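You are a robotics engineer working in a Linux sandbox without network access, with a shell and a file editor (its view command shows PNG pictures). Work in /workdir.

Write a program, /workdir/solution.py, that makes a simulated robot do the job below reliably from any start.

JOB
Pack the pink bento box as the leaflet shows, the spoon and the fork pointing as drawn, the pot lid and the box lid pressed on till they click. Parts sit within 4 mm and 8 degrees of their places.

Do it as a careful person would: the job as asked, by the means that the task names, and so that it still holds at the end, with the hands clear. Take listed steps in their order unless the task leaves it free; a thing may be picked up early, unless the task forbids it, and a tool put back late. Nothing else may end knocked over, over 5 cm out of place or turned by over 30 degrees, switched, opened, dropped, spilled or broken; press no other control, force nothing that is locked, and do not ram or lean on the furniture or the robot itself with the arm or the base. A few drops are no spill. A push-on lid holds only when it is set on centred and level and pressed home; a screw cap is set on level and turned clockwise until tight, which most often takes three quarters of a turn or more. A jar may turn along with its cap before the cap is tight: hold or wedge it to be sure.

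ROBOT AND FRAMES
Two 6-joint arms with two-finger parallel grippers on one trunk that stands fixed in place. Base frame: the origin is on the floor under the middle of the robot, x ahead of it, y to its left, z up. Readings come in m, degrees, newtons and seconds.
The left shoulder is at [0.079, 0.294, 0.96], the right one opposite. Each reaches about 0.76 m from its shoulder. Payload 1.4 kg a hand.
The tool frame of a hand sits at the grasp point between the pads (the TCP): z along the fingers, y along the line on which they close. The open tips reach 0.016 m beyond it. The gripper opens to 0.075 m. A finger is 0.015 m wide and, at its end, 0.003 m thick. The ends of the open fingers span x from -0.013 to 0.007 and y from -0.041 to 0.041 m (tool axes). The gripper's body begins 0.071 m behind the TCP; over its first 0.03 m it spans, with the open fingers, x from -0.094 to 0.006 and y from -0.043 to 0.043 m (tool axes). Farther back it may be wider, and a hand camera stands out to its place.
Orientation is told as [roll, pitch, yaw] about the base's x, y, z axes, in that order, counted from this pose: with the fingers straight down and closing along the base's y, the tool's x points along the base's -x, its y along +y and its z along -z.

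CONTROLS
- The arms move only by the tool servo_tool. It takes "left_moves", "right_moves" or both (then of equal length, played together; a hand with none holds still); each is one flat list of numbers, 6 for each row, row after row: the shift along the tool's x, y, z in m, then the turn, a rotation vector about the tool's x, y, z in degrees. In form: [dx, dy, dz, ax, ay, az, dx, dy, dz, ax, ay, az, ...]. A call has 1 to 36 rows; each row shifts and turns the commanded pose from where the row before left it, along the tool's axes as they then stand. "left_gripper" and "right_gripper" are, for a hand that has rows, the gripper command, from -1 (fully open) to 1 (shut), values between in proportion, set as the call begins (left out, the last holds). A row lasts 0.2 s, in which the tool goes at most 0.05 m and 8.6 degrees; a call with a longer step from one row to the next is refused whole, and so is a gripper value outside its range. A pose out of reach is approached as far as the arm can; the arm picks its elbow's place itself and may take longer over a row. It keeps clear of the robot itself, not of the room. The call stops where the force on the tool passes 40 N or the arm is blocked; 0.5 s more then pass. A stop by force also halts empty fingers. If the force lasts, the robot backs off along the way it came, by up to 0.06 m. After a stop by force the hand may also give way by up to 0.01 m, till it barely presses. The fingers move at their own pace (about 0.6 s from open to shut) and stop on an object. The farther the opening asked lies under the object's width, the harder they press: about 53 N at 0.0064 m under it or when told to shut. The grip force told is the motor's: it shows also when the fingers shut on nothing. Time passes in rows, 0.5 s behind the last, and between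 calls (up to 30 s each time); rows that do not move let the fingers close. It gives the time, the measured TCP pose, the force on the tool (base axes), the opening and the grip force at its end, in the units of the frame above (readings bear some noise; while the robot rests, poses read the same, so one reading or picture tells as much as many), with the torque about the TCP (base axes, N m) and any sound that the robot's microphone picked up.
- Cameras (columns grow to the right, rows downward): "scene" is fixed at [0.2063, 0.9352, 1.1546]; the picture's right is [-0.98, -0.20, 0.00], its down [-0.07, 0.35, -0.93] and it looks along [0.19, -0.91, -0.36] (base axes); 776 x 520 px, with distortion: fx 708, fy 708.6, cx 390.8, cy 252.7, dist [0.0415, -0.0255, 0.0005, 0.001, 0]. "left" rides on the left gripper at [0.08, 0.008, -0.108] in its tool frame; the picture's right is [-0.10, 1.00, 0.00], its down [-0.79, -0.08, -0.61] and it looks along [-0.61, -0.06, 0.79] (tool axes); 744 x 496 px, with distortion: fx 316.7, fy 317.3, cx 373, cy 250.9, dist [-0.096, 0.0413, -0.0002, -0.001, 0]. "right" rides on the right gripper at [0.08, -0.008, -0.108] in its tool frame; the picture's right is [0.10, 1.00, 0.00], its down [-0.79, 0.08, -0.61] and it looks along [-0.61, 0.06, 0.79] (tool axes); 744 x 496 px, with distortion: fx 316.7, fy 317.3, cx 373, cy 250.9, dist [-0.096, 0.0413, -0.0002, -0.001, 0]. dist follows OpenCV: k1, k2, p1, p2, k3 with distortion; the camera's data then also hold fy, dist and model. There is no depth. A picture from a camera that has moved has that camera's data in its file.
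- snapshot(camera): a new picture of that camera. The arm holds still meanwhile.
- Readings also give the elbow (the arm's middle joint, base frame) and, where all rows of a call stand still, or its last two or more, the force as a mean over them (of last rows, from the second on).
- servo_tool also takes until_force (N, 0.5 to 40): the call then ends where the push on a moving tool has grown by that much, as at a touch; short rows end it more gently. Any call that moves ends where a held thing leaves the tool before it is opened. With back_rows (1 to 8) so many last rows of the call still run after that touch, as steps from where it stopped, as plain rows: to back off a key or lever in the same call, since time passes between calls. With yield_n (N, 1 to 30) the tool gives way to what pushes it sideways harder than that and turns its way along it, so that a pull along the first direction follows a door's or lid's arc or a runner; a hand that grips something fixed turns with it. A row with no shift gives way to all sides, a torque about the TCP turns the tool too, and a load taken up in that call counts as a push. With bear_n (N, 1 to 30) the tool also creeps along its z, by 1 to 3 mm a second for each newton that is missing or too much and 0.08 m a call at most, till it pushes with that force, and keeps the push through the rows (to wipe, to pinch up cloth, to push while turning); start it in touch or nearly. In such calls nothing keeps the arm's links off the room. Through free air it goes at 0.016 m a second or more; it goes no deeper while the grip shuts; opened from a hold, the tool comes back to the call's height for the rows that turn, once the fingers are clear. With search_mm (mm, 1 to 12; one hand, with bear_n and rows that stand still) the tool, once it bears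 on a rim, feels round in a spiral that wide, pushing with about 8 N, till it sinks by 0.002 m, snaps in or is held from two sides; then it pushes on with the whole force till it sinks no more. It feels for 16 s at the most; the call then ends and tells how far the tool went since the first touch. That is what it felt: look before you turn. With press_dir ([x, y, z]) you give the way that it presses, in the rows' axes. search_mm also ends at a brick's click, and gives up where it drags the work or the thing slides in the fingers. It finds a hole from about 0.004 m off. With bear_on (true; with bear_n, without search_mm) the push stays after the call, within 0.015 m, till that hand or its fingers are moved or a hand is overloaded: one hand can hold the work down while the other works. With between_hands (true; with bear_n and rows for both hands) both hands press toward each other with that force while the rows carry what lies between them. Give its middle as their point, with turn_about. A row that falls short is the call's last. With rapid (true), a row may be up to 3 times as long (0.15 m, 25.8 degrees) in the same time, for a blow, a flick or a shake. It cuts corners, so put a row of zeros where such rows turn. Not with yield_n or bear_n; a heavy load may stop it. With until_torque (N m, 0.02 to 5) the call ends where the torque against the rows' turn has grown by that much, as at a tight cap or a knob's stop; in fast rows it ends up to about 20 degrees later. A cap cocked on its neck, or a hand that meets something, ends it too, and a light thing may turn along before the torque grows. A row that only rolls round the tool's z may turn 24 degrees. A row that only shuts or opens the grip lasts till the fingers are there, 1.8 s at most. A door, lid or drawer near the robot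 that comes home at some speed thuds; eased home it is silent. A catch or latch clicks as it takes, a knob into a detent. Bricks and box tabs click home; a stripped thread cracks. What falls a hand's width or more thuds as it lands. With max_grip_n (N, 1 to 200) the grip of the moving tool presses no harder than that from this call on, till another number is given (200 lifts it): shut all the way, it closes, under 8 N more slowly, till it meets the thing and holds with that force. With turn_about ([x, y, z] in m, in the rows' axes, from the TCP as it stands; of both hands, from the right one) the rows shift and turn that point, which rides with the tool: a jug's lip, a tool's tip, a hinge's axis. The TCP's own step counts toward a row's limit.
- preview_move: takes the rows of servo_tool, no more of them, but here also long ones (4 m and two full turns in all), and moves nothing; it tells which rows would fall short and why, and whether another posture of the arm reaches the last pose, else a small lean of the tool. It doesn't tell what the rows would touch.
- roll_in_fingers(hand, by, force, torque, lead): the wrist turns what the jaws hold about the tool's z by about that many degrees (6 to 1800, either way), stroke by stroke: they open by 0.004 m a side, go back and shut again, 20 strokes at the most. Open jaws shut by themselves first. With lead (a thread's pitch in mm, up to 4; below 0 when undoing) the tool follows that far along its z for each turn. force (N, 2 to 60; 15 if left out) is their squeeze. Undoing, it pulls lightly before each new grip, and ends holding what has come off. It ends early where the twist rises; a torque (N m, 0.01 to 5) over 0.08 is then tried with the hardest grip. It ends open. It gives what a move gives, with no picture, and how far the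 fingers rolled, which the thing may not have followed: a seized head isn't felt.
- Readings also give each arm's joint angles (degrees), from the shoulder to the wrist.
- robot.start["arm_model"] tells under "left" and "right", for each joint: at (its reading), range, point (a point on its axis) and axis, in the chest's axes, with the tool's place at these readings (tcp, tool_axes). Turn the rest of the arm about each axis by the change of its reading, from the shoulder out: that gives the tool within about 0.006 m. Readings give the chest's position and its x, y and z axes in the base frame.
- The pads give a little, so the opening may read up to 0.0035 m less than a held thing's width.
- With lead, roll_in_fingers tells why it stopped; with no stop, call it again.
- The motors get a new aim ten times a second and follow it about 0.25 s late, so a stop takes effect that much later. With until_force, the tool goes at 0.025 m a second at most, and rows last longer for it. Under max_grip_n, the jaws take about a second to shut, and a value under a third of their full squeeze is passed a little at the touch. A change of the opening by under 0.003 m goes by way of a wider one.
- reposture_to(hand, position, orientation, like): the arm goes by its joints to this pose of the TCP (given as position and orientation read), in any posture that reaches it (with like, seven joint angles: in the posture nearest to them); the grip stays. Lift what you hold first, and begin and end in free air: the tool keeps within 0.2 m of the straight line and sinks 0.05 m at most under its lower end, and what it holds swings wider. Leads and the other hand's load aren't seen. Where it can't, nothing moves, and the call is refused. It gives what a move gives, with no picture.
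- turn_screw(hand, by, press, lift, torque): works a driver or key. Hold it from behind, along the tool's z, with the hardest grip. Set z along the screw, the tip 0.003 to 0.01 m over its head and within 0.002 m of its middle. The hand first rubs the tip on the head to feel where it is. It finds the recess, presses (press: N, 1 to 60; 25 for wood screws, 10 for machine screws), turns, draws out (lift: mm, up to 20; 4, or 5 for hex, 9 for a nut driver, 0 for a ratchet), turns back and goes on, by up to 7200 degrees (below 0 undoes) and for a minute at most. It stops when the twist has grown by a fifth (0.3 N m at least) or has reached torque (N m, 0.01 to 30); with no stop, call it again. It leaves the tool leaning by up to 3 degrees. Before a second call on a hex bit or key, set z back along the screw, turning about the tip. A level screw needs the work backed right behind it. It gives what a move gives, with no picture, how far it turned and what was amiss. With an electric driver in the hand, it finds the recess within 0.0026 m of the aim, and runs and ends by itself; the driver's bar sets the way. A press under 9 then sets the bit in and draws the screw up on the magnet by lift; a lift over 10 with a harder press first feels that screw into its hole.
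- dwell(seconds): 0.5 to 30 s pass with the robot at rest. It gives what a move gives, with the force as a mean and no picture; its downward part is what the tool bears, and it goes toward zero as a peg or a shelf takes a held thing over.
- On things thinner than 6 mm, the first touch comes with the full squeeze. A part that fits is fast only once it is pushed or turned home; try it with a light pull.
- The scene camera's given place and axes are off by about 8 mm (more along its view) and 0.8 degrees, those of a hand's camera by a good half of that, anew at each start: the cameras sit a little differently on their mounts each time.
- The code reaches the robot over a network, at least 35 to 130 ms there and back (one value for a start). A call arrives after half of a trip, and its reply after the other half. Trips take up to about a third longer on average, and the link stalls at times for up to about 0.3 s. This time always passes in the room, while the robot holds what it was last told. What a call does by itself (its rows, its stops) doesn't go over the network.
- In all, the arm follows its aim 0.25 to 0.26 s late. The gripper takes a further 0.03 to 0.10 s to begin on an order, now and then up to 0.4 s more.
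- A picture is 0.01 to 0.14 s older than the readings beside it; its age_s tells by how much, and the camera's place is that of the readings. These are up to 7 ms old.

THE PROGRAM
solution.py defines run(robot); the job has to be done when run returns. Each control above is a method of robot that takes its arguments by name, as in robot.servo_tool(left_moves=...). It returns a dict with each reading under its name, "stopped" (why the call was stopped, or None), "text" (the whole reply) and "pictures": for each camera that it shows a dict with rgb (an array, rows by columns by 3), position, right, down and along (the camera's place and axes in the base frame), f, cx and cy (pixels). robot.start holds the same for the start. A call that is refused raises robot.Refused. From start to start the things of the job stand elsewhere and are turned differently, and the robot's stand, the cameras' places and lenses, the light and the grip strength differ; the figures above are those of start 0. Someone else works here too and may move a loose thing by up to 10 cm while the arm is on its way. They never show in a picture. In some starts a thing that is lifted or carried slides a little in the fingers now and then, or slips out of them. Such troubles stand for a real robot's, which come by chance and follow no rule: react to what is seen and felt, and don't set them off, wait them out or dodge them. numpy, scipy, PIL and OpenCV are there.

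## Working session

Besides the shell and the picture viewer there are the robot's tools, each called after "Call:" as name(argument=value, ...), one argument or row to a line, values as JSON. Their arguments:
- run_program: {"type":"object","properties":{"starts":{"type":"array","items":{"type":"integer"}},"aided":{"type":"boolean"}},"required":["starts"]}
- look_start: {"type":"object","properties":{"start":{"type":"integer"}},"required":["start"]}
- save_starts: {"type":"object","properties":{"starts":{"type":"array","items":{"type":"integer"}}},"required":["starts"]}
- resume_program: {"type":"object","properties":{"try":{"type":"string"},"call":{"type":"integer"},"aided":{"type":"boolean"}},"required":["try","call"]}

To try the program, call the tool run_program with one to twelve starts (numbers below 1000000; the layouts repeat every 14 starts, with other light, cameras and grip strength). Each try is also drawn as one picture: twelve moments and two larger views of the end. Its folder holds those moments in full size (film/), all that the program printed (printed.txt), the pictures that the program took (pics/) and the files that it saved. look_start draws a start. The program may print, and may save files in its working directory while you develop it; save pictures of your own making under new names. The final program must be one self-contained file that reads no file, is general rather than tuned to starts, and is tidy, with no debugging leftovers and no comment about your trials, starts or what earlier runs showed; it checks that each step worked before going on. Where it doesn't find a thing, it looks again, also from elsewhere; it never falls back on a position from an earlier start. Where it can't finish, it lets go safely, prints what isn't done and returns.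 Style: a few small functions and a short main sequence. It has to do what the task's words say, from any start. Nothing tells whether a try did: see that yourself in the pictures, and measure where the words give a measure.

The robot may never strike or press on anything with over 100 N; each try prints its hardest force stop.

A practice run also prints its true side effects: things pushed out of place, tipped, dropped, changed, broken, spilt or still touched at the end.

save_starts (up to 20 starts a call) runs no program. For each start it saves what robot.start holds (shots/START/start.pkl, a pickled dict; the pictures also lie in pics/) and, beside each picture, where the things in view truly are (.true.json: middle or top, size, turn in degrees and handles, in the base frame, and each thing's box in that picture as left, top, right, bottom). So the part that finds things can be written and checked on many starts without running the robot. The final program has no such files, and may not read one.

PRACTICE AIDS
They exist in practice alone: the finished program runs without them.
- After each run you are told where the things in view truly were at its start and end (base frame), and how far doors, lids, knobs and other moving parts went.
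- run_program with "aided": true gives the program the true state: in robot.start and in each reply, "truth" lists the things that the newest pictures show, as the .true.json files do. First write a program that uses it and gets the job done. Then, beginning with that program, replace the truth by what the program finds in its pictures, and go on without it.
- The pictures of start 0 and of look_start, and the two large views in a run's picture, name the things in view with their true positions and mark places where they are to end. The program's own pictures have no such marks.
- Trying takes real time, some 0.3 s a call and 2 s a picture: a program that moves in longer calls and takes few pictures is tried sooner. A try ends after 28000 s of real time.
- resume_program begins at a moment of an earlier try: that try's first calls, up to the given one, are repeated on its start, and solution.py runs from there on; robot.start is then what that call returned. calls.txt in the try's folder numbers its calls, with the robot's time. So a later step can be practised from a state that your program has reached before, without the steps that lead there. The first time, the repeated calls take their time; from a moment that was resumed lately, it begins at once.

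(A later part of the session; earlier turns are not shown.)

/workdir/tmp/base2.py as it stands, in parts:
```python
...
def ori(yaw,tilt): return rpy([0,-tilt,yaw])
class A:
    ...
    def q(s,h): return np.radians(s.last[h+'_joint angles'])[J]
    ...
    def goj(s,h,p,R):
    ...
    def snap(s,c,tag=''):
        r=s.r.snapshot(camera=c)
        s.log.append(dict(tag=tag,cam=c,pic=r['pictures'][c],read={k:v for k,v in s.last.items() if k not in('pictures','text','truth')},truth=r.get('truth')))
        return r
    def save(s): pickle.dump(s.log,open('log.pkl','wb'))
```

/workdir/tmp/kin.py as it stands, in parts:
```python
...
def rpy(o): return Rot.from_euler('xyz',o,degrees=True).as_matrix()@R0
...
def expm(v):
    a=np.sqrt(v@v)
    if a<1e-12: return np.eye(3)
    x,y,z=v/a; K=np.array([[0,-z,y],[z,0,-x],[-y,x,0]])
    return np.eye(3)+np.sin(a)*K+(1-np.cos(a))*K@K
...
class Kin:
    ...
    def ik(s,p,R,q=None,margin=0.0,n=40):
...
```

```bash
cd /workdir; cat > tmp/mont.py <<'E'
import sys,glob
from PIL import Image,ImageDraw
def mont(fs,out='/workdir/tmp/m0.png',cols=3,rot=True,scale=1):
    w,h=int(744*scale),int(496*scale)
    W=Image.new('RGB',(w*min(cols,len(fs)),h*((len(fs)+cols-1)//cols)))
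    for i,f in enumerate(fs):
        im=Image.open(f).convert('RGB')
        if rot and 'scene' not in f and 'film' not in f: im=im.rotate(180)
        im=im.resize((w,h),Image.LANCZOS); ImageDraw.Draw(im).text((4,4),f.split('/')[-1],fill=(0,255,0))
        W.paste(im,((i%cols)*w,(i//cols)*h))
    W.save(out)
if __name__=='__main__':
    mont(sys.argv[3:],cols=int(sys.argv[1]),scale=float(sys.argv[2]))
E
ls runs/005_start13/pics/*.png; python3 tmp/mont.py 3 0.8 $(ls runs/005_start13/pics/*.png | tail -n +5)
```

```text
runs/005_start13/pics/000_left.png
runs/005_start13/pics/000_right.png
runs/005_start13/pics/000_scene.png
runs/005_start13/pics/002_left.png
runs/005_start13/pics/005_left.png
runs/005_start13/pics/007_left.png
runs/005_start13/pics/009_left.png
runs/005_start13/pics/012_left.png
runs/005_start13/pics/014_left.png
runs/005_start13/pics/016_left.png
runs/005_start13/pics/020_right.png
runs/005_start13/pics/022_right.png
runs/005_start13/pics/025_right.png
runs/005_start13/pics/027_right.png
```

View /workdir/tmp/m0.png

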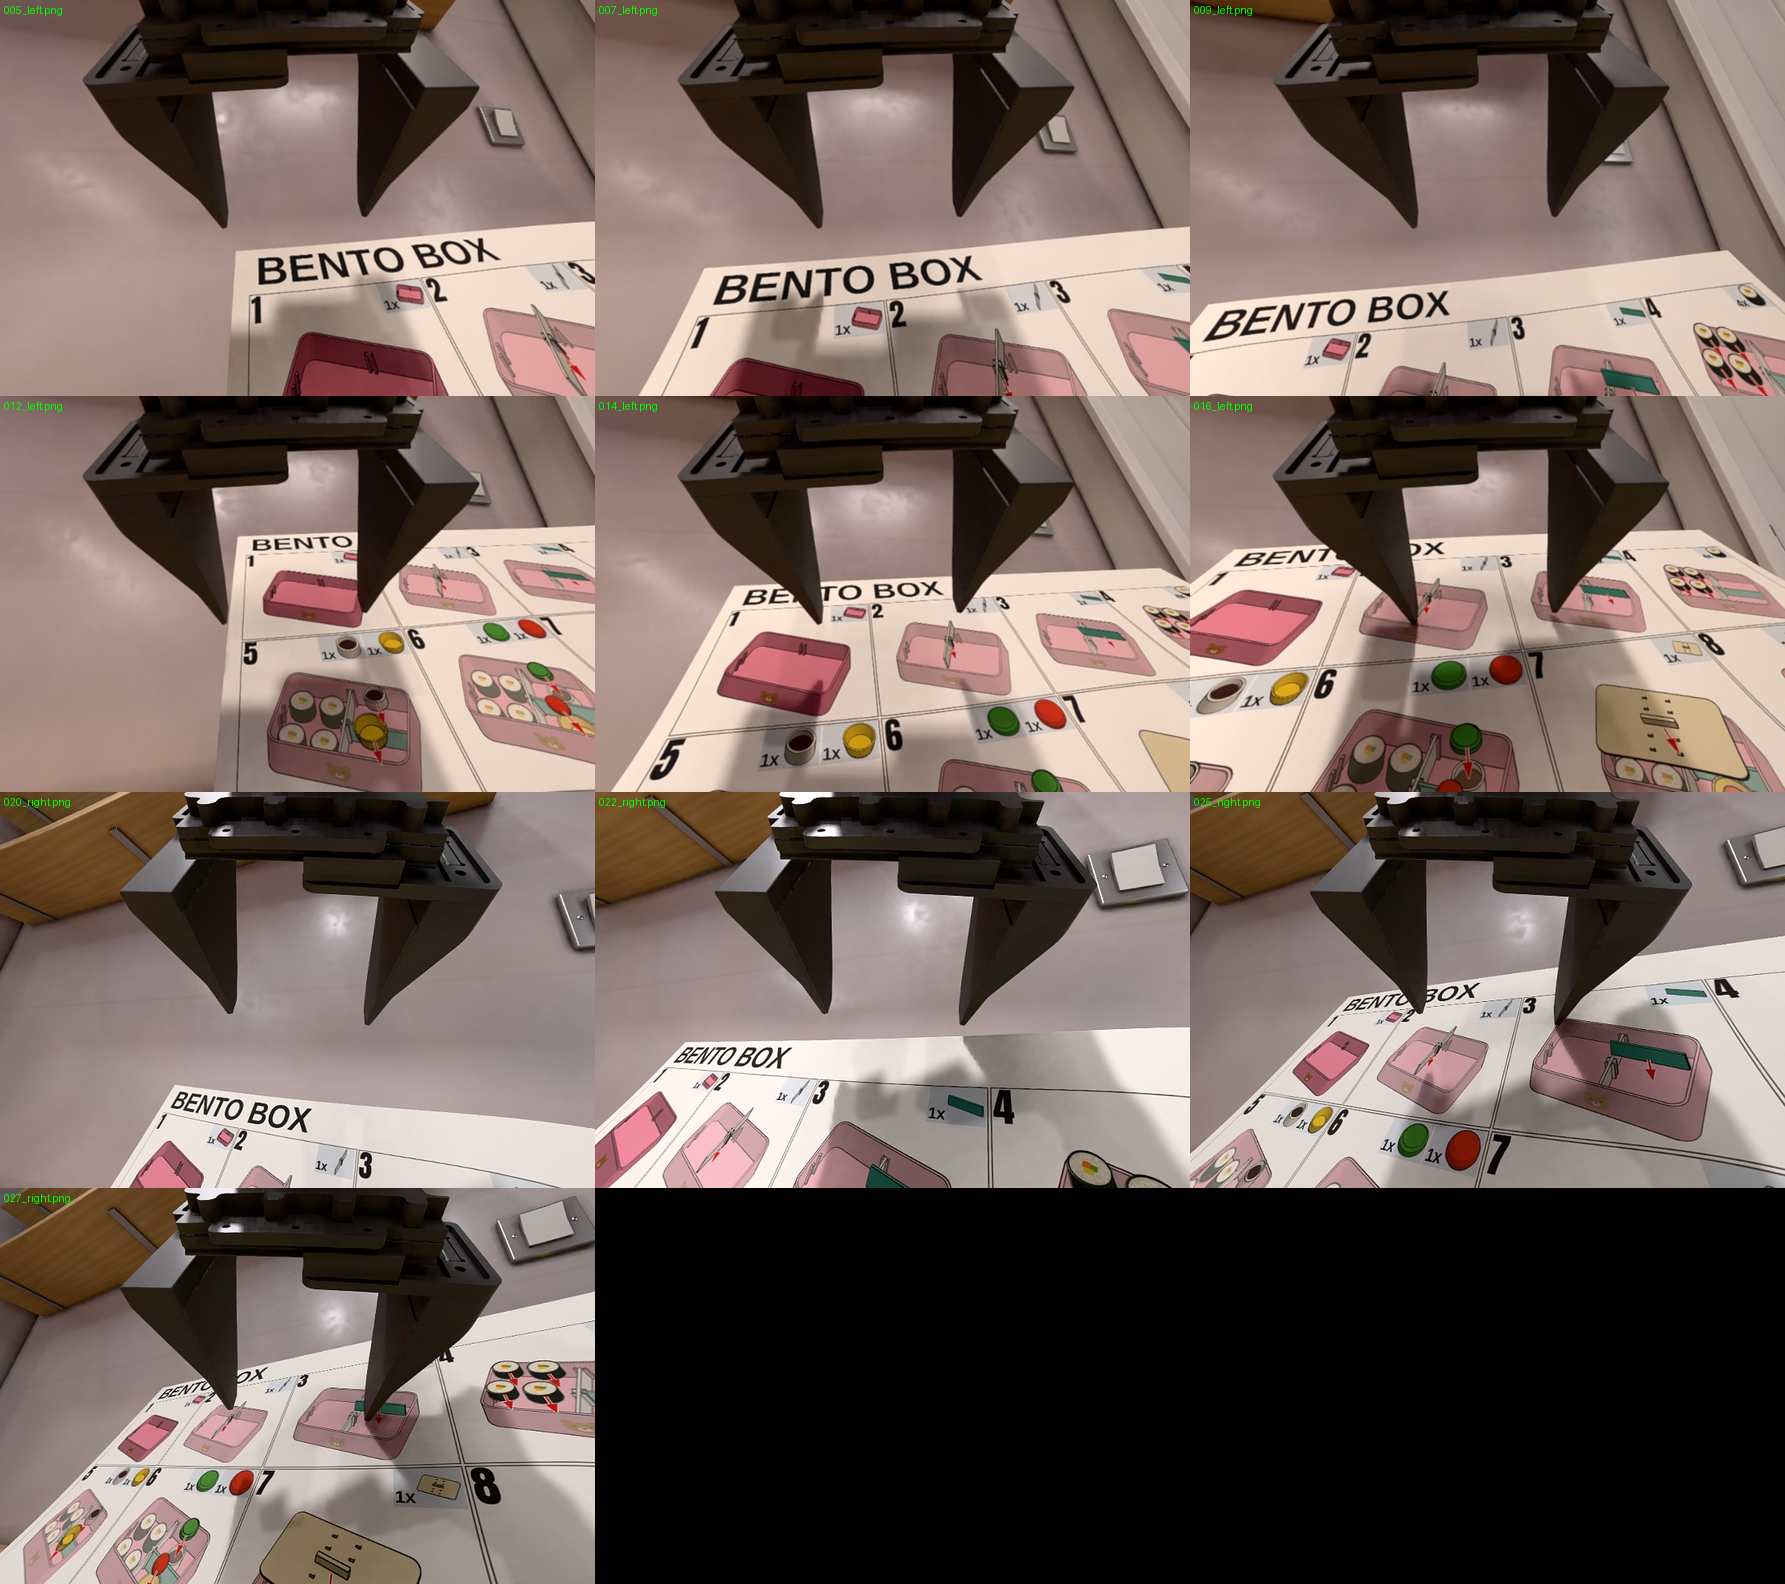

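```bash
cd /workdir; cat tmp/kin.py tmp/base2.py > solution.py; cat >> solution.py <<'E'
def run(robot):
    a=A(robot)
    c=np.array([0.709,-0.013,0.745]); u=np.array([-0.122,-0.993,0]); b=np.array([0.993,-0.122,0]); z=np.array([0,0,1.])
    up=0.454*b+0.891*z; n=-0.891*b+0.454*z
    for h,us in (('left',(-0.15,-0.05)),('right',(0.05,0.15))):
        a.goj(h,[0.5,0.2 if h=='left' else -0.2,0.98],ori(0,45))
        for V,uu in ((0.20,us),(0.29,us[::-1])):
            for U in uu:
                yaw=-10 if h=='left' else 0
                for d in np.arange(0.04,0.2,0.01):
                    p=c-0.0965*b+up*V+u*U+n*d
                    if a.K[h].ik(p,ori(yaw,50),a.q(h),0.05)[1]<1e-3: break
                print(d)
                a.goj(h,p,ori(yaw,50)); a.snap(h,'leaf')
        a.goj(h,[0.35,0.35 if h=='left' else -0.35,0.98],ori(0,20))
    def view(h,t,yaw,tilt,dz,back=0.0):
        R=ori(yaw,tilt); f=np.array([np.cos(np.radians(yaw)),np.sin(np.radians(yaw)),0])
        if a.goj(h,np.array(t)+[0,0,dz]+f*back,R): a.snap(h,'obj')
    for yaw in (-60,0,90):
        view('right',[0.341,-0.196,0.757],yaw,0,0.05,0.03)
    view('right',[0.341,-0.196,0.757],0,35,0.045,0.0)
    view('right',[0.341,-0.196,0.757],90,35,0.045,0.0)
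    view('right',[0.487,-0.19,0.762],0,35,0.05,0.0)
    view('right',[0.487,-0.19,0.762],90,0,0.05,0.04)
    view('right',[0.492,-0.316,0.755],0,0,0.05,0.04)
    view('right',[0.492,-0.316,0.755],90,35,0.05,0.0)
    view('right',[0.336,-0.387,0.751],0,0,0.04,0.04)
    view('right',[0.336,-0.387,0.751],70,35,0.04,0.0)
    a.goj('right',[0.3,-0.1,0.92],ori(0,0))
    for yaw in (7,97,50):
        view('right',[0.422,0.026,0.80],yaw,0,0.05,0.04)
    a.goj('right',[0.3,-0.35,0.98],ori(0,20))
    a.goj('left',[0.35,0.15,0.92],ori(0,0))
    for yaw in (7,-83,-130):
        view('left',[0.422,0.026,0.80],yaw,0,0.05,0.04)
    view('left',[0.288,0.039,0.756],-40,10,0.07,0.02)
    view('left',[0.536,0.217,0.767],0,30,0.05,0.0)
    view('left',[0.536,0.217,0.767],-80,10,0.05,0.0)
    view('left',[0.482,0.255,0.757],0,35,0.05,0.0)
    view('left',[0.507,0.383,0.759],0,25,0.05,0.0)
    view('left',[0.601,0.452,0.763],40,40,0.055,0.0)
    view('left',[0.601,0.452,0.763],-10,30,0.055,0.0)
    a.save()
E
```

```text
(no output)
```

Call:
run_program(
  starts=[13],
  aided=true,
)

```text
start 13: the program ran to its end; ended at 105 s after 63 calls; force stops 0; side effects: none; picture: runs/006_start13/film.png
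truly, at the start (base frame, m): pink bento box middle [0.422, 0.026, 0.774], turned -83.0 degrees; long white divider middle [0.601, 0.452, 0.763], turned 152.0 degrees; short teal divider middle [0.536, 0.217, 0.767], turned -90.0 degrees; rice roll middle [0.387, 0.464, 0.759], turned 159.0 degrees; rice roll middle [0.348, 0.393, 0.763], turned -73.0 degrees; rice roll middle [0.251, 0.196, 0.759], turned -48.0 degrees; rice roll middle [0.473, 0.317, 0.763], turned 8.0 degrees; yellow fluted cup middle [0.288, 0.039, 0.756], turned -121.0 degrees; cherry tomato middle [0.53, 0.064, 0.757], turned -35.0 degrees; white sauce pot middle [0.507, 0.383, 0.759], turned 22.0 degrees; cream cutlery deck middle [0.341, -0.196, 0.757], turned -88.0 degrees; blue baby spoon middle [0.336, -0.387, 0.751], turned 1.0 degrees; orange baby fork middle [0.492, -0.316, 0.755], turned -178.0 degrees; green pot lid middle [0.482, 0.255, 0.757], turned 175.0 degrees; teal bento lid middle [0.487, -0.19, 0.762], turned -88.0 degrees; yellow tray middle [0.415, -0.221, 0.751], turned -88.0 degrees
truly, at the end (base frame, m): pink bento box middle [0.422, 0.026, 0.774], turned -83.0 degrees; long white divider middle [0.601, 0.452, 0.763], turned 152.0 degrees; short teal divider middle [0.536, 0.217, 0.767], turned -90.0 degrees; rice roll middle [0.387, 0.464, 0.759], turned 159.0 degrees; rice roll middle [0.348, 0.393, 0.763], turned -73.0 degrees; rice roll middle [0.251, 0.196, 0.759], turned -48.0 degrees; rice roll middle [0.473, 0.317, 0.763], turned 8.0 degrees; yellow fluted cup middle [0.288, 0.039, 0.756], turned -121.0 degrees; cherry tomato middle [0.53, 0.064, 0.757], turned -35.0 degrees; white sauce pot middle [0.507, 0.383, 0.759], turned 22.0 degrees; cream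 cutlery deck middle [0.341, -0.196, 0.757], turned -88.0 degrees; blue baby spoon middle [0.336, -0.387, 0.751], turned 1.0 degrees; orange baby fork middle [0.464, -0.304, 0.755], turned -177.0 degrees; green pot lid middle [0.482, 0.255, 0.757], turned 175.0 degrees; teal bento lid middle [0.487, -0.19, 0.762], turned -88.0 degrees; blue tray middle [0.421, 0.285, 0.752], turned -90.0 degrees
87 -0.19   0.812] [  0. -35.   0.] -> [0.4844, -0.1916, 0.8119] [0.6, -34.2, 0.3] [-1.4, -0.5, 0.7] None 49.5
goj right [ 0.487 -0.15   0.812] [ 0.  0. 90.] -> [0.4918, -0.1504, 0.8157] [-1.2, 0.1, 89.0] [-2.5, -1.7, 0.2] None 53.0
goj right [ 0.532 -0.316  0.805] [0. 0. 0.] -> [0.5349, -0.3123, 0.8035] [-0.4, 0.0, 1.4] [-6.4, 1.0, 0.4] None 55.8
goj right [ 0.492 -0.316  0.805] [  0. -35.  90.] -> [0.4888, -0.3153, 0.796] [2.1, -34.9, 88.3] [1.6, 0.0, 1.1] None 60.0
goj right [ 0.376 -0.387  0.791] [0. 0. 0.] -> [0.3792, -0.3851, 0.7909] [1.3, -0.3, 0.8] [2.2, 0.3, -0.3] None 63.8
goj right [ 0.336 -0.387  0.791] [  0. -35.  70.] -> [0.336, -0.3902, 0.7904] [-0.9, -34.0, 69.9] [1.3, -0.6, -0.1] None 67.6
goj right [ 0.3  -0.1   0.92] [0. 0. 0.] -> [0.2967, -0.1011, 0.9166] [0.2, 0.6, 0.2] [-1.1, -1.1, -1.3] None 73.2
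unreachable right [0.462 0.031 0.85 ] [0. 0. 7.] 0.08590905537434058
unreachable right [0.417 0.066 0.85 ] [ 0.  0. 97.] 0.043065763301717346
unreachable right [0.448 0.057 0.85 ] [ 0.  0. 50.] 0.11300020395611486
goj right [ 0.3  -0.35  0.98] [  0. -20.   0.] -> [0.3, -0.3486, 0.9871] [0.1, -20.9, -0.5] [0.6, 0.5, 1.7] None 75.6
goj left [0.35 0.15 0.92] [0. 0. 0.] -> [0.3471, 0.1489, 0.9223] [-0.7, -0.8, -0.6] [-3.0, 2.1, -1.7] None 77.5
goj left [0.4617 0.0309 0.85  ] [0. 0. 7.] -> [0.4638, 0.034, 0.8519] [-0.2, 0.0, 6.9] [-3.0, 1.9, -0.5] None 80.8
goj left [ 0.4269 -0.0137  0.85  ] [  0.   0. -83.] -> [0.4274, -0.0127, 0.8423] [-0.6, 0.8, -82.0] [-1.2, 2.3, -0.2] None 84.4
goj left [ 0.3963 -0.0046  0.85  ] [   0.    0. -130.] -> [0.3962, -0.0045, 0.8455] [-0.9, 0.1, -130.1] [2.9, -3.2, -0.3] None 86.8
goj left [0.3033 0.0261 0.826 ] [  0. -10. -40.] -> [0.3032, 0.0268, 0.8263] [-0.2, -9.9, -40.9] [1.3, -0.3, -1.1] None 90.9
goj left [0.536 0.217 0.817] [  0. -30.   0.] -> [0.5315, 0.2145, 0.8256] [-0.4, -30.5, -0.4] [-0.1, 0.1, -0.3] None 93.1
goj left [0.536 0.217 0.817] [  0. -10. -80.] -> [0.5409, 0.22, 0.8184] [1.2, -10.1, -78.7] [-3.2, 0.8, 0.4] None 96.5
goj left [0.482 0.255 0.807] [  0. -35.   0.] -> [0.4811, 0.252, 0.7996] [-0.4, -33.6, -1.2] [2.3, -0.7, -0.9] None 99.8
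goj left [0.507 0.383 0.809] [  0. -25.   0.] -> [0.5046, 0.3847, 0.8153] [0.4, -26.1, 1.2] [-2.4, -1.5, 0.6] None 101.2
goj left [0.601 0.452 0.818] [ -0. -40.  40.] -> [0.6022, 0.4492, 0.8192] [-0.2, -39.6, 38.8] [-0.2, 0.0, 0.3] None 103.0
goj left [0.601 0.452 0.818] [ -0. -30. -10.] -> [0.6037, 0.4539, 0.8189] [0.6, -30.3, -9.0] [-0.7, 0.0, 0.2] None 105.2
```

```bash
cd /workdir; ls runs/006_start13/pics/*.png | wc -l; python3 tmp/mont.py 3 0.8 $(ls runs/006_start13/pics/*.png | tail -n +4 | head -8)
```

```text
32
```

View /workdir/tmp/m0.png

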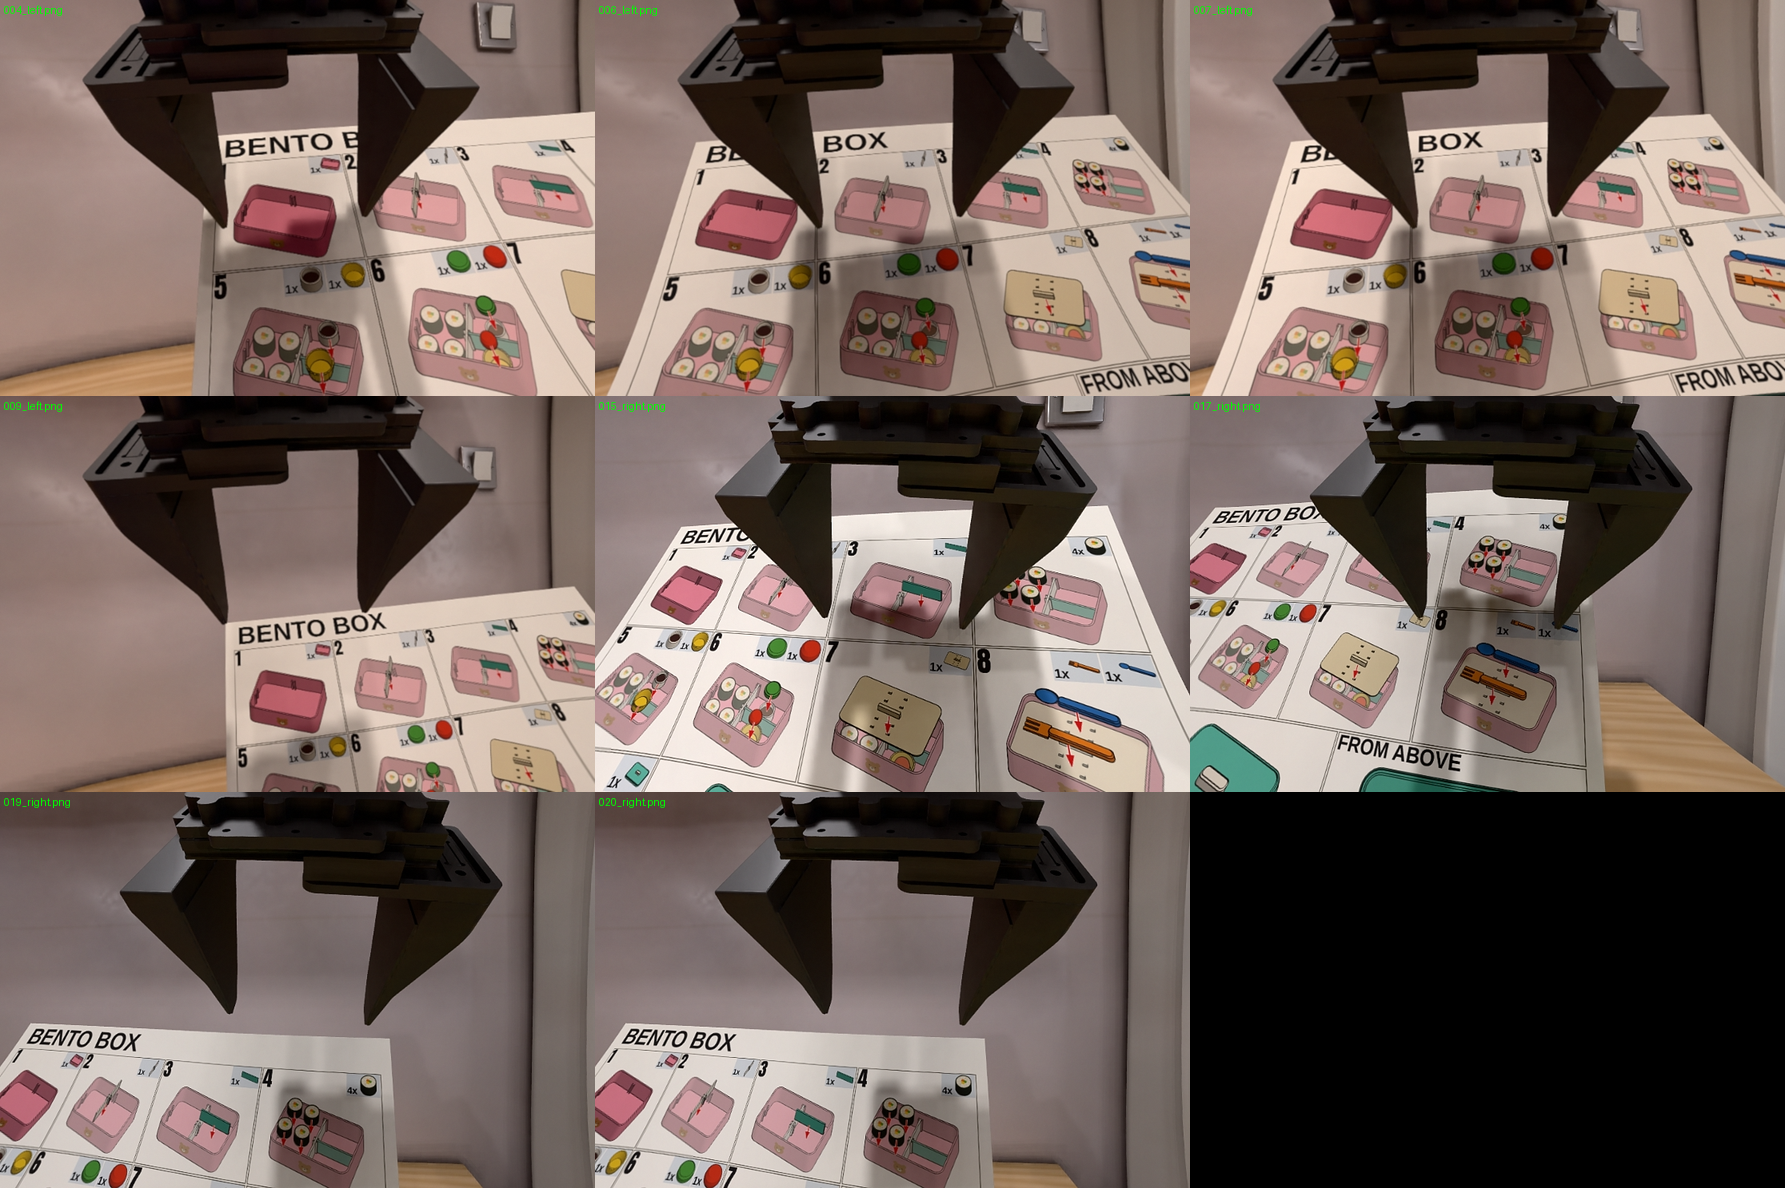

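```bash
cd /workdir; python3 tmp/mont.py 3 0.9 $(ls runs/006_start13/pics/*.png | tail -n +12 | head -11 | sed -n '1,2p;4,8p;10,11p'); cp tmp/m0.png tmp/m1.png;  python3 tmp/mont.py 3 0.9 $(ls runs/006_start13/pics/*.png | tail -n 10 | sed -n '1,9p')
```

```text
(no output)
```

View /workdir/tmp/m1.png

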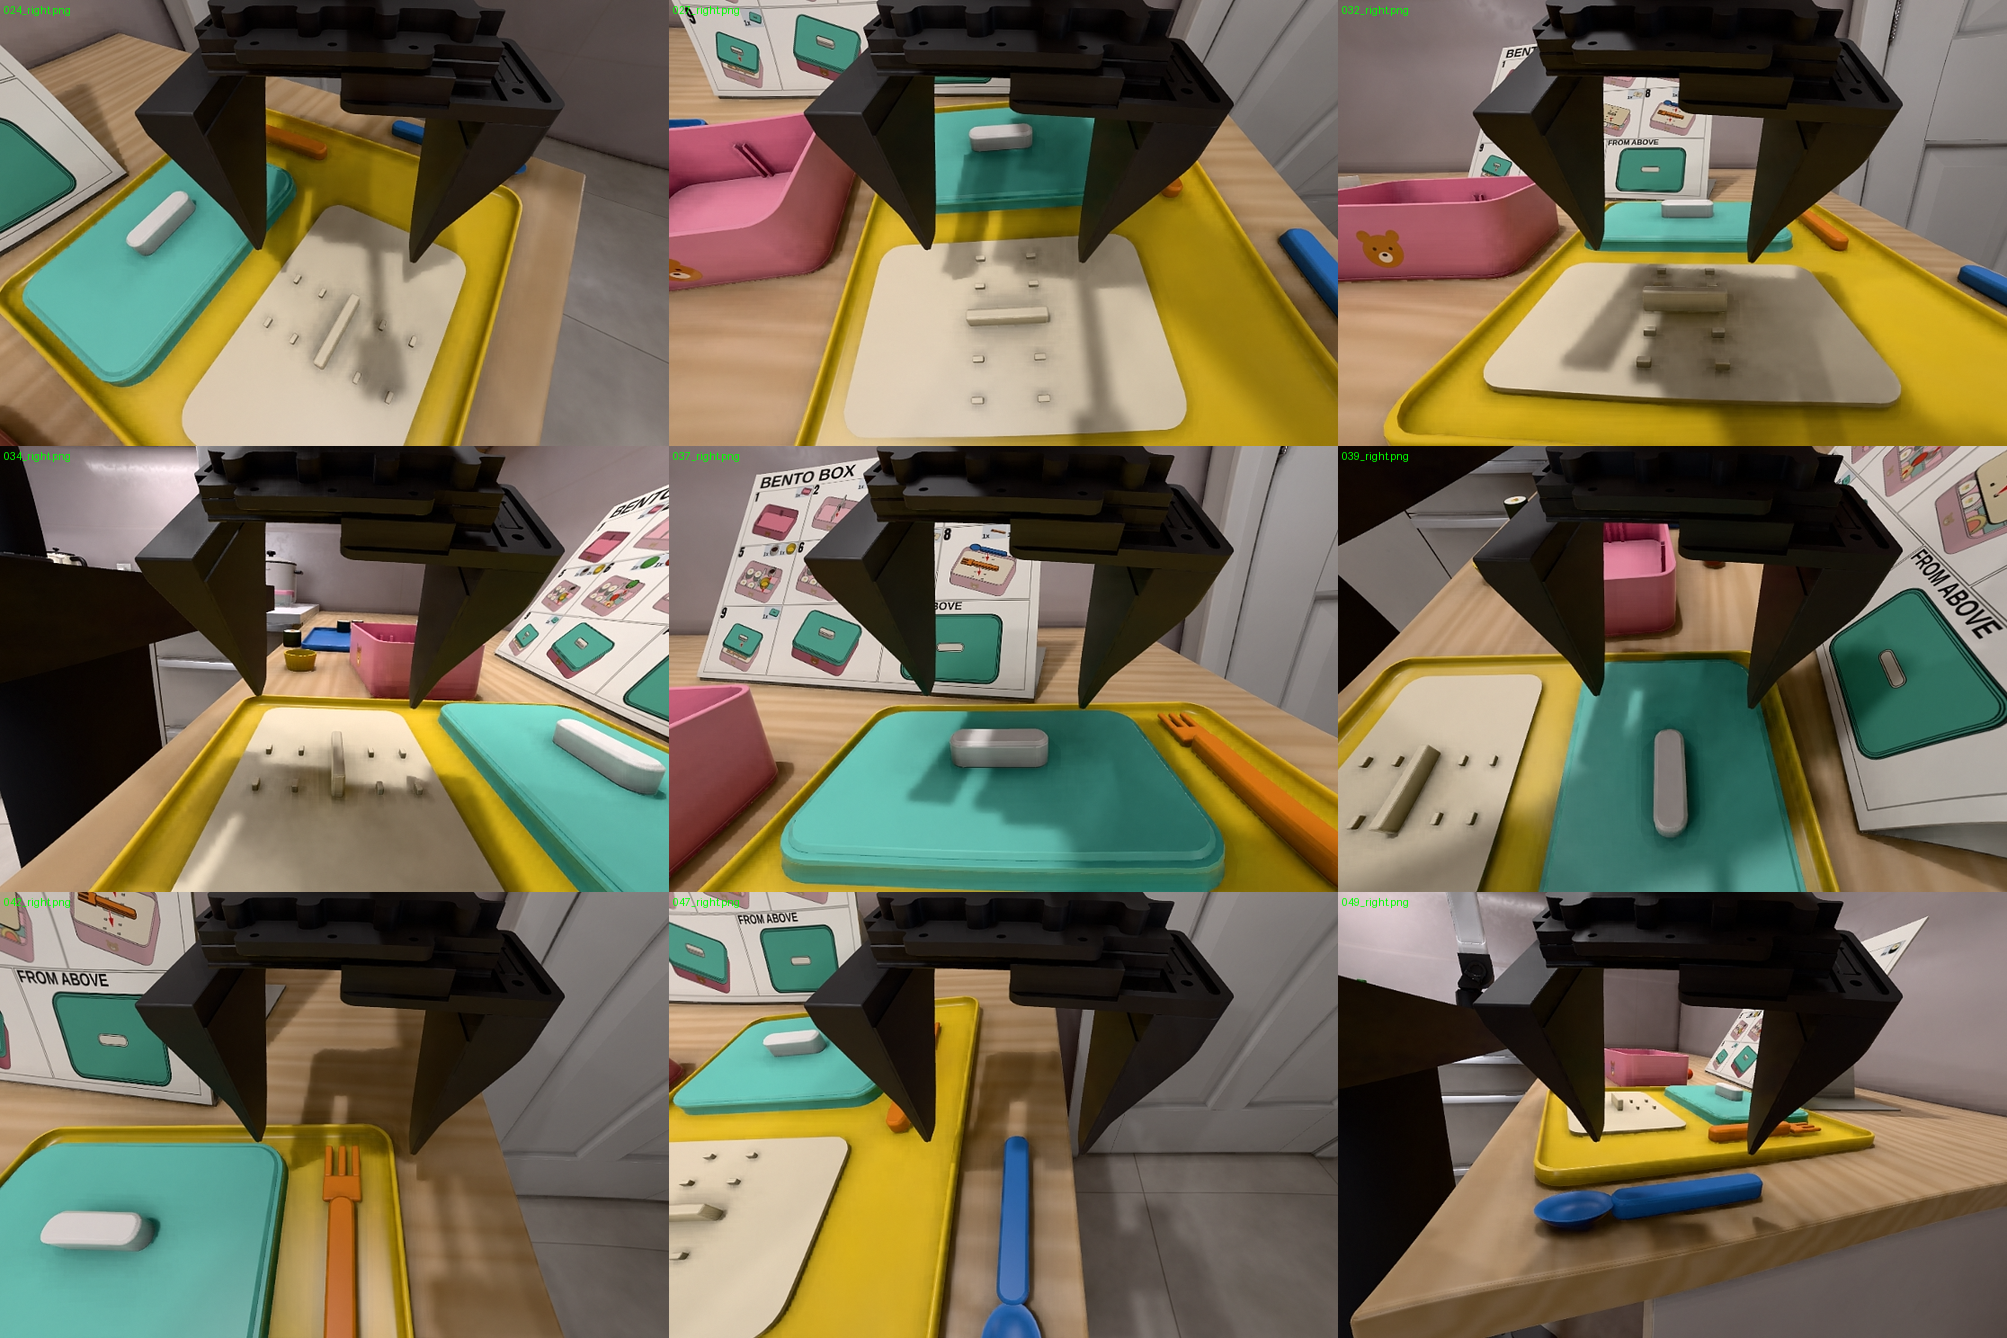

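View /workdir/tmp/m0.png

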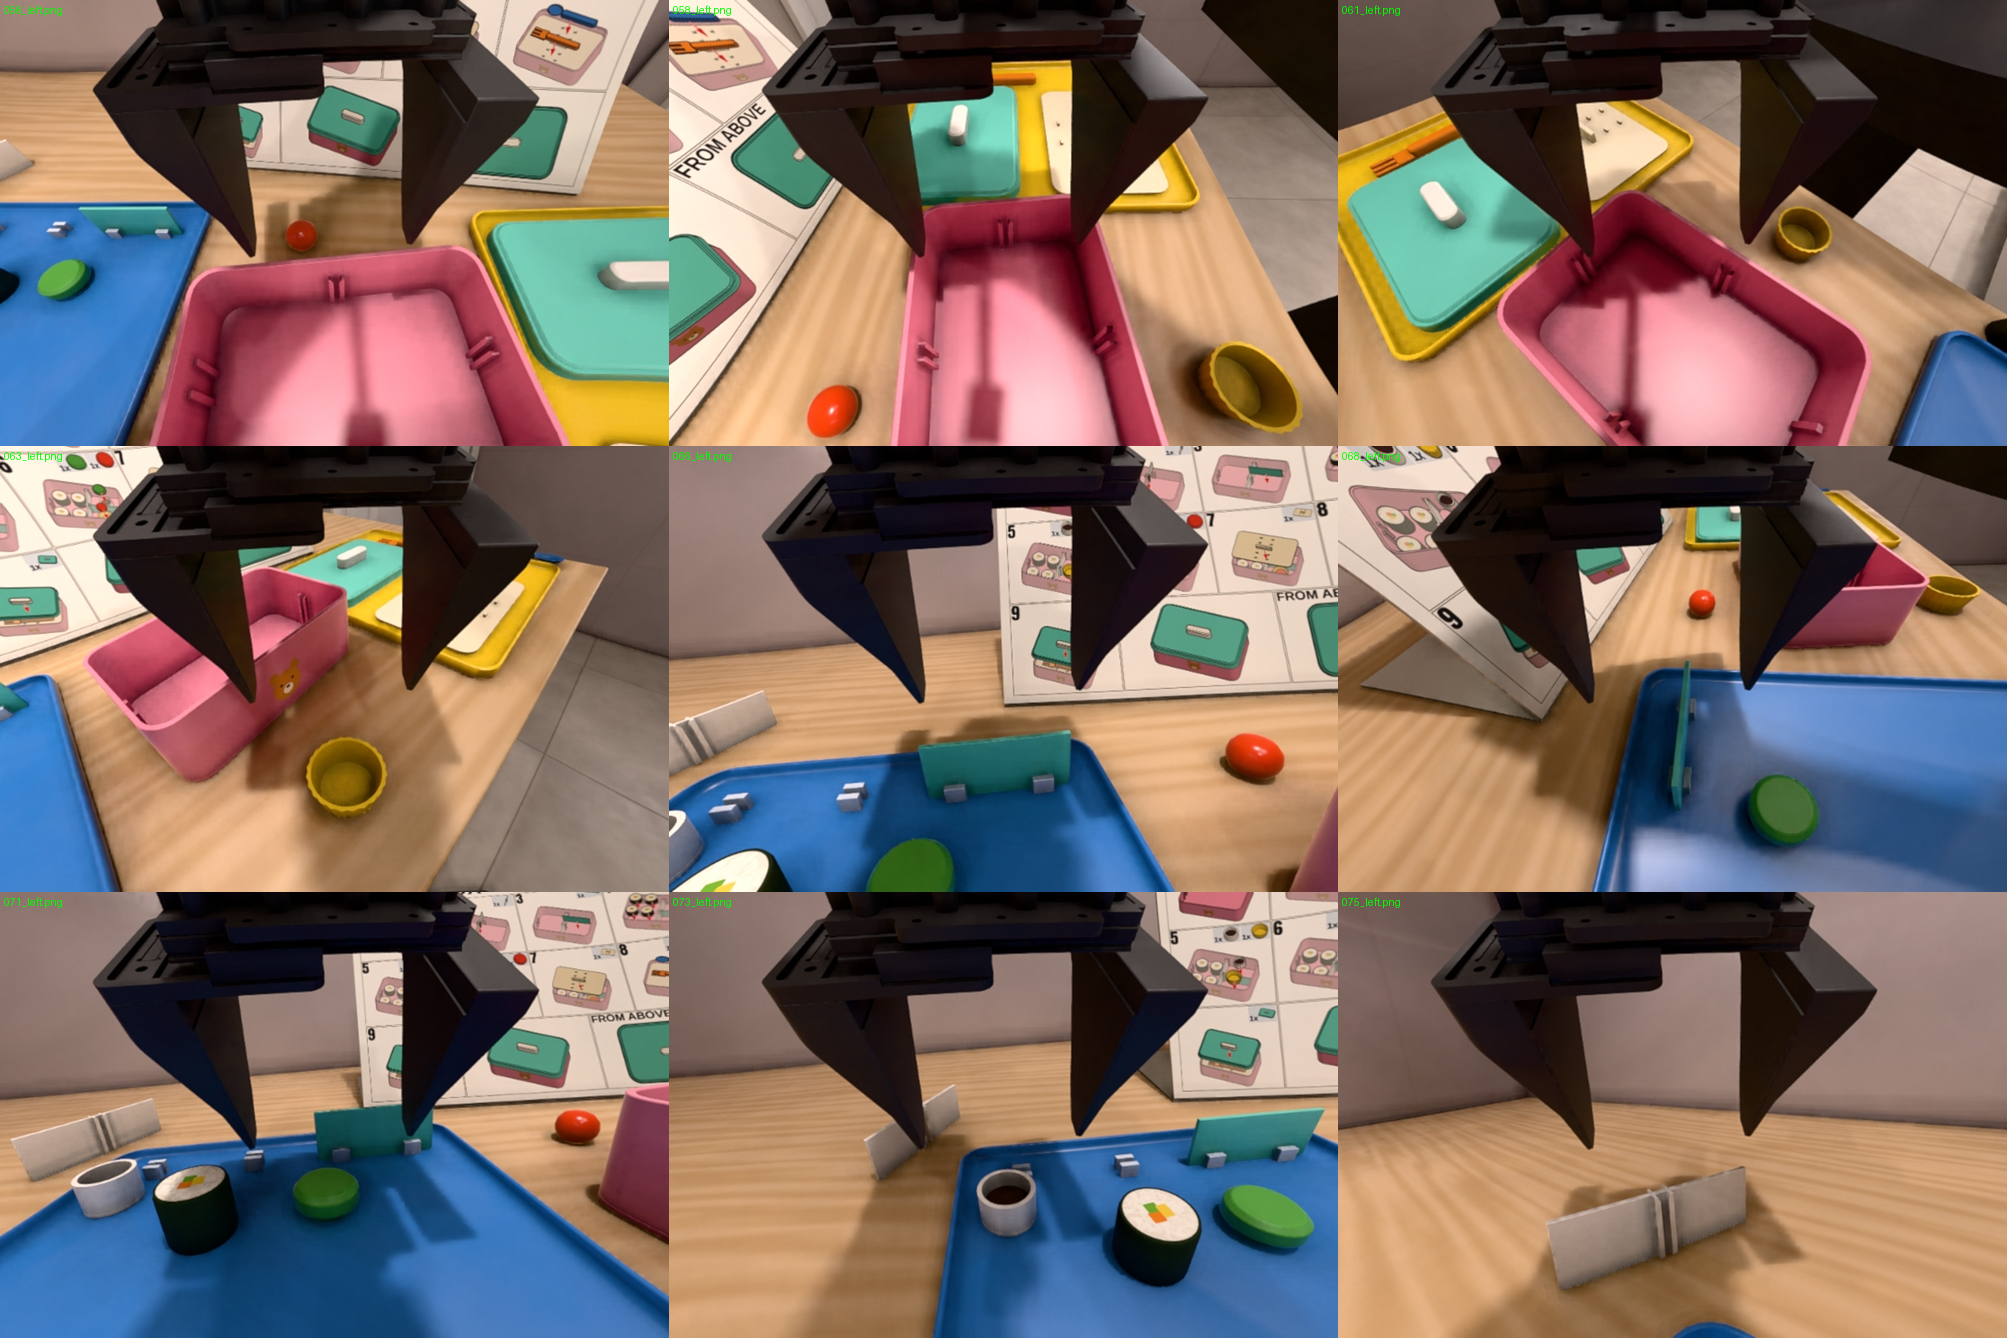

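```bash
cd /workdir; cat > tmp/vis.py <<'E'
import numpy as np, cv2, pickle
from kin import *
def T(R=np.eye(3),t=(0,0,0)):
    M=np.eye(4);M[:3,:3]=R;M[:3,3]=t;return M
def rz(d): return expm(np.array([0,0,np.radians(d)]))
def ap(M,P): return np.asarray(P)@M[:3,:3].T+M[:3,3]
inv=np.linalg.inv
class Cam:
    def __init__(s,p):
        s.rgb=p['rgb'];s.f=np.array([p['f'],p['fy']]);s.c=np.array([p['cx'],p['cy']]);s.d=np.array(p['dist'],float)
        R=Rot.from_matrix(np.c_[p['right'],p['down'],p['along']]).as_matrix()
        s.T=T(R,p['position'])
    def proj(s,Pc):
        xy=Pc[...,:2]/Pc[...,2:3];x,y=xy[...,0],xy[...,1];r2=np.minimum(x*x+y*y,4);k1,k2,p1,p2,_=s.d
        k=1+k1*r2+k2*r2*r2
        return np.stack([x*k+2*p1*x*y+p2*(r2+2*x*x),y*k+p1*(r2+2*y*y)+2*p2*x*y],-1)*s.f+s.c
    def ray(s,uv):
        K=np.array([[s.f[0],0,s.c[0]],[0,s.f[1],s.c[1]],[0,0,1]])
        xy=cv2.undistortPointsIter(np.array(uv,float).reshape(-1,1,2),K,s.d,None,None,(3,30,1e-8)).reshape(-1,2)
        return np.c_[xy,np.ones(len(xy))]
def rrect(L,W,r,z,step=0.004):
    pts=[]
    cs=[(L/2-r,W/2-r),(-L/2+r,W/2-r),(-L/2+r,-W/2+r),(L/2-r,-W/2+r)]
    for i,c in enumerate(cs):
        for a in np.linspace(i*np.pi/2,(i+1)*np.pi/2,12): pts.append((c[0]+r*np.cos(a),c[1]+r*np.sin(a)))
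    pts=np.array(pts+pts[:1]);d=np.r_[0,np.cumsum(np.linalg.norm(np.diff(pts,axis=0),axis=1))]
    u=np.linspace(0,d[-1],int(d[-1]/step),endpoint=False)
    return np.c_[np.interp(u,d,pts[:,0]),np.interp(u,d,pts[:,1]),np.full(len(u),z)]
def draw(cam,M,curves,scale=2,crop=None,img=None,col=(0,255,0)):
    im=cv2.resize(cam.rgb,None,fx=scale,fy=scale,interpolation=cv2.INTER_CUBIC) if img is None else img
    for c in curves:
        for u in (cam.proj(ap(M,c))+0.5)*scale-0.5:
            if abs(u).max()<1e4: cv2.circle(im,(int(u[0]*8),int(u[1]*8)),8,col,-1,cv2.LINE_AA,3)
    return im
def save(im,f='/workdir/tmp/m0.png',rot=True):
    cv2.imwrite(f,(im[::-1,::-1] if rot else im)[...,::-1])
E
cat > tmp/t.py <<'E'
import sys;sys.path.insert(0,'tmp')
from vis import *
L=pickle.load(open('runs/006_start13/log.pkl','rb'))
for i,l in enumerate(L):
    c=Cam(l['pic']);h=l['cam'];Tt=T(rpy(l['read'][h+'_orientation']),l['read'][h+'_position'])
    M=inv(Tt)@c.T
    if i in(0,1,4,5,19,20):print(i,h,M[:3,3].round(4),M[:3,:3].T.round(3).tolist(),c.f,c.c,c.d)
ims=[]
for i in (19,20,21,22):
    c=Cam(L[i]['pic']);M=inv(c.T)@T(rz(-83),(0.422,0.026,0.745))
    ims.append(draw(c,M,[rrect(.176,.116,.018,.058),rrect(.176,.116,.018,0)],1)[::-1,::-1])
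save(np.vstack([np.hstack(ims[:2]),np.hstack(ims[2:])]),rot=False)
for s in range(14):
    st=pickle.load(open(f'shots/{s}/start.pkl','rb'))
    for h in('left','right'):
        c=Cam(st['pictures'][h]);M=inv(T(rpy(st[h+'_orientation']),st[h+'_position']))@c.T
        print(s,h,M[:3,3].round(4),M[:3,2].round(3),c.f,c.d[:2],end=' | ')
    print()
E
python3 tmp/t.py
```

```text
0 left [ 0.0805  0.0073 -0.1075] [[-0.098, 0.995, 0.002], [-0.787, -0.076, -0.612], [-0.609, -0.062, 0.79]] [316.7 317.3] [373.  250.9] [-0.096   0.0413 -0.0002 -0.001   0.    ]
1 left [ 0.0803  0.0069 -0.108 ] [[-0.098, 0.995, 0.0], [-0.787, -0.078, -0.612], [-0.609, -0.061, 0.791]] [316.7 317.3] [373.  250.9] [-0.096   0.0413 -0.0002 -0.001   0.    ]
4 right [ 0.0794 -0.0081 -0.1081] [[0.096, 0.995, 0.002], [-0.787, 0.077, -0.612], [-0.609, 0.058, 0.791]] [316.7 317.3] [373.  250.9] [-0.096   0.0413 -0.0002 -0.001   0.    ]
5 right [ 0.0796 -0.0082 -0.1078] [[0.097, 0.995, 0.0], [-0.787, 0.077, -0.612], [-0.609, 0.059, 0.791]] [316.7 317.3] [373.  250.9] [-0.096   0.0413 -0.0002 -0.001   0.    ]
19 left [ 0.08    0.0074 -0.1072] [[-0.098, 0.995, 0.0], [-0.787, -0.078, -0.612], [-0.609, -0.06, 0.791]] [316.7 317.3] [373.  250.9] [-0.096   0.0413 -0.0002 -0.001   0.    ]
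20 left [ 0.0789  0.0074 -0.108 ] [[-0.099, 0.995, -0.003], [-0.785, -0.08, -0.614], [-0.611, -0.058, 0.789]] [316.7 317.3] [373.  250.9] [-0.096   0.0413 -0.0002 -0.001   0.    ]
0 left [ 0.0805  0.0081 -0.107 ] [-0.609 -0.06   0.791] [316.7 317.3] [-0.096   0.0413] | 0 right [ 0.0802 -0.0082 -0.1086] [-0.608  0.06   0.791] [316.7 317.3] [-0.096   0.0413] | 
1 left [ 0.0817  0.0079 -0.1052] [-0.61 -0.06  0.79] [316.7 317.3] [-0.096   0.0413] | 1 right [ 0.077  -0.0071 -0.1048] [-0.61   0.059  0.79 ] [316.7 317.3] [-0.096   0.0413] | 
2 left [ 0.0804  0.0079 -0.1075] [-0.608 -0.059  0.792] [316.7 317.3] [-0.096   0.0413] | 2 right [ 0.0807 -0.008  -0.108 ] [-0.609  0.061  0.791] [316.7 317.3] [-0.096   0.0413] | 
3 left [ 0.0797  0.0084 -0.1073] [-0.61 -0.06  0.79] [316.7 317.3] [-0.096   0.0413] | 3 right [ 0.0799 -0.0073 -0.1081] [-0.61   0.059  0.79 ] [316.7 317.3] [-0.096   0.0413] | 
4 left [ 0.0802  0.008  -0.1071] [-0.609 -0.061  0.791] [316.7 317.3] [-0.096   0.0413] | 4 right [ 0.0804 -0.0082 -0.1085] [-0.608  0.059  0.792] [316.7 317.3] [-0.096   0.0413] | 
5 left [ 0.0791  0.0078 -0.1073] [-0.61  -0.061  0.79 ] [316.7 317.3] [-0.096   0.0413] | 5 right [ 0.0795 -0.0071 -0.1082] [-0.61   0.057  0.791] [316.7 317.3] [-0.096   0.0413] | 
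6 left [ 0.0805  0.0079 -0.1071] [-0.609 -0.061  0.791] [316.7 317.3] [-0.096   0.0413] | 6 right [ 0.0805 -0.0082 -0.1082] [-0.609  0.059  0.791] [316.7 317.3] [-0.096   0.0413] | 
7 left [ 0.0793  0.0082 -0.1073] [-0.61  -0.059  0.79 ] [316.7 317.3] [-0.096   0.0413] | 7 right [ 0.0794 -0.0069 -0.1081] [-0.61  0.06  0.79] [316.7 317.3] [-0.096   0.0413] | 
8 left [ 0.0813  0.0088 -0.106 ] [-0.609 -0.059  0.791] [316.7 317.3] [-0.096   0.0413] | 8 right [ 0.0807 -0.0072 -0.1084] [-0.609  0.059  0.791] [316.7 317.3] [-0.096   0.0413] | 
9 left [ 0.0794  0.0077 -0.107 ] [-0.609 -0.06   0.791] [316.7 317.3] [-0.096   0.0413] | 9 right [ 0.0789 -0.0076 -0.1081] [-0.609  0.06   0.791] [316.7 317.3] [-0.096   0.0413] | 
10 left [ 0.0793  0.0075 -0.1073] [-0.609 -0.059  0.791] [316.7 317.3] [-0.096   0.0413] | 10 right [ 0.079  -0.0079 -0.1085] [-0.609  0.06   0.791] [316.7 317.3] [-0.096   0.0413] | 
11 left [ 0.0794  0.0083 -0.1074] [-0.609 -0.059  0.791] [316.7 317.3] [-0.096   0.0413] | 11 right [ 0.0794 -0.0071 -0.1081] [-0.61  0.06  0.79] [316.7 317.3] [-0.096   0.0413] | 
12 left [ 0.0802  0.0076 -0.1072] [-0.61  -0.059  0.79 ] [316.7 317.3] [-0.096   0.0413] | 12 right [ 0.0799 -0.0085 -0.1083] [-0.609  0.061  0.791] [316.7 317.3] [-0.096   0.0413] | 
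13 left [ 0.08    0.0074 -0.1071] [-0.609 -0.06   0.791] [316.7 317.3] [-0.096   0.0413] | 13 right [ 0.0793 -0.0079 -0.108 ] [-0.609  0.059  0.791] [316.7 317.3] [-0.096   0.0413] | 
```

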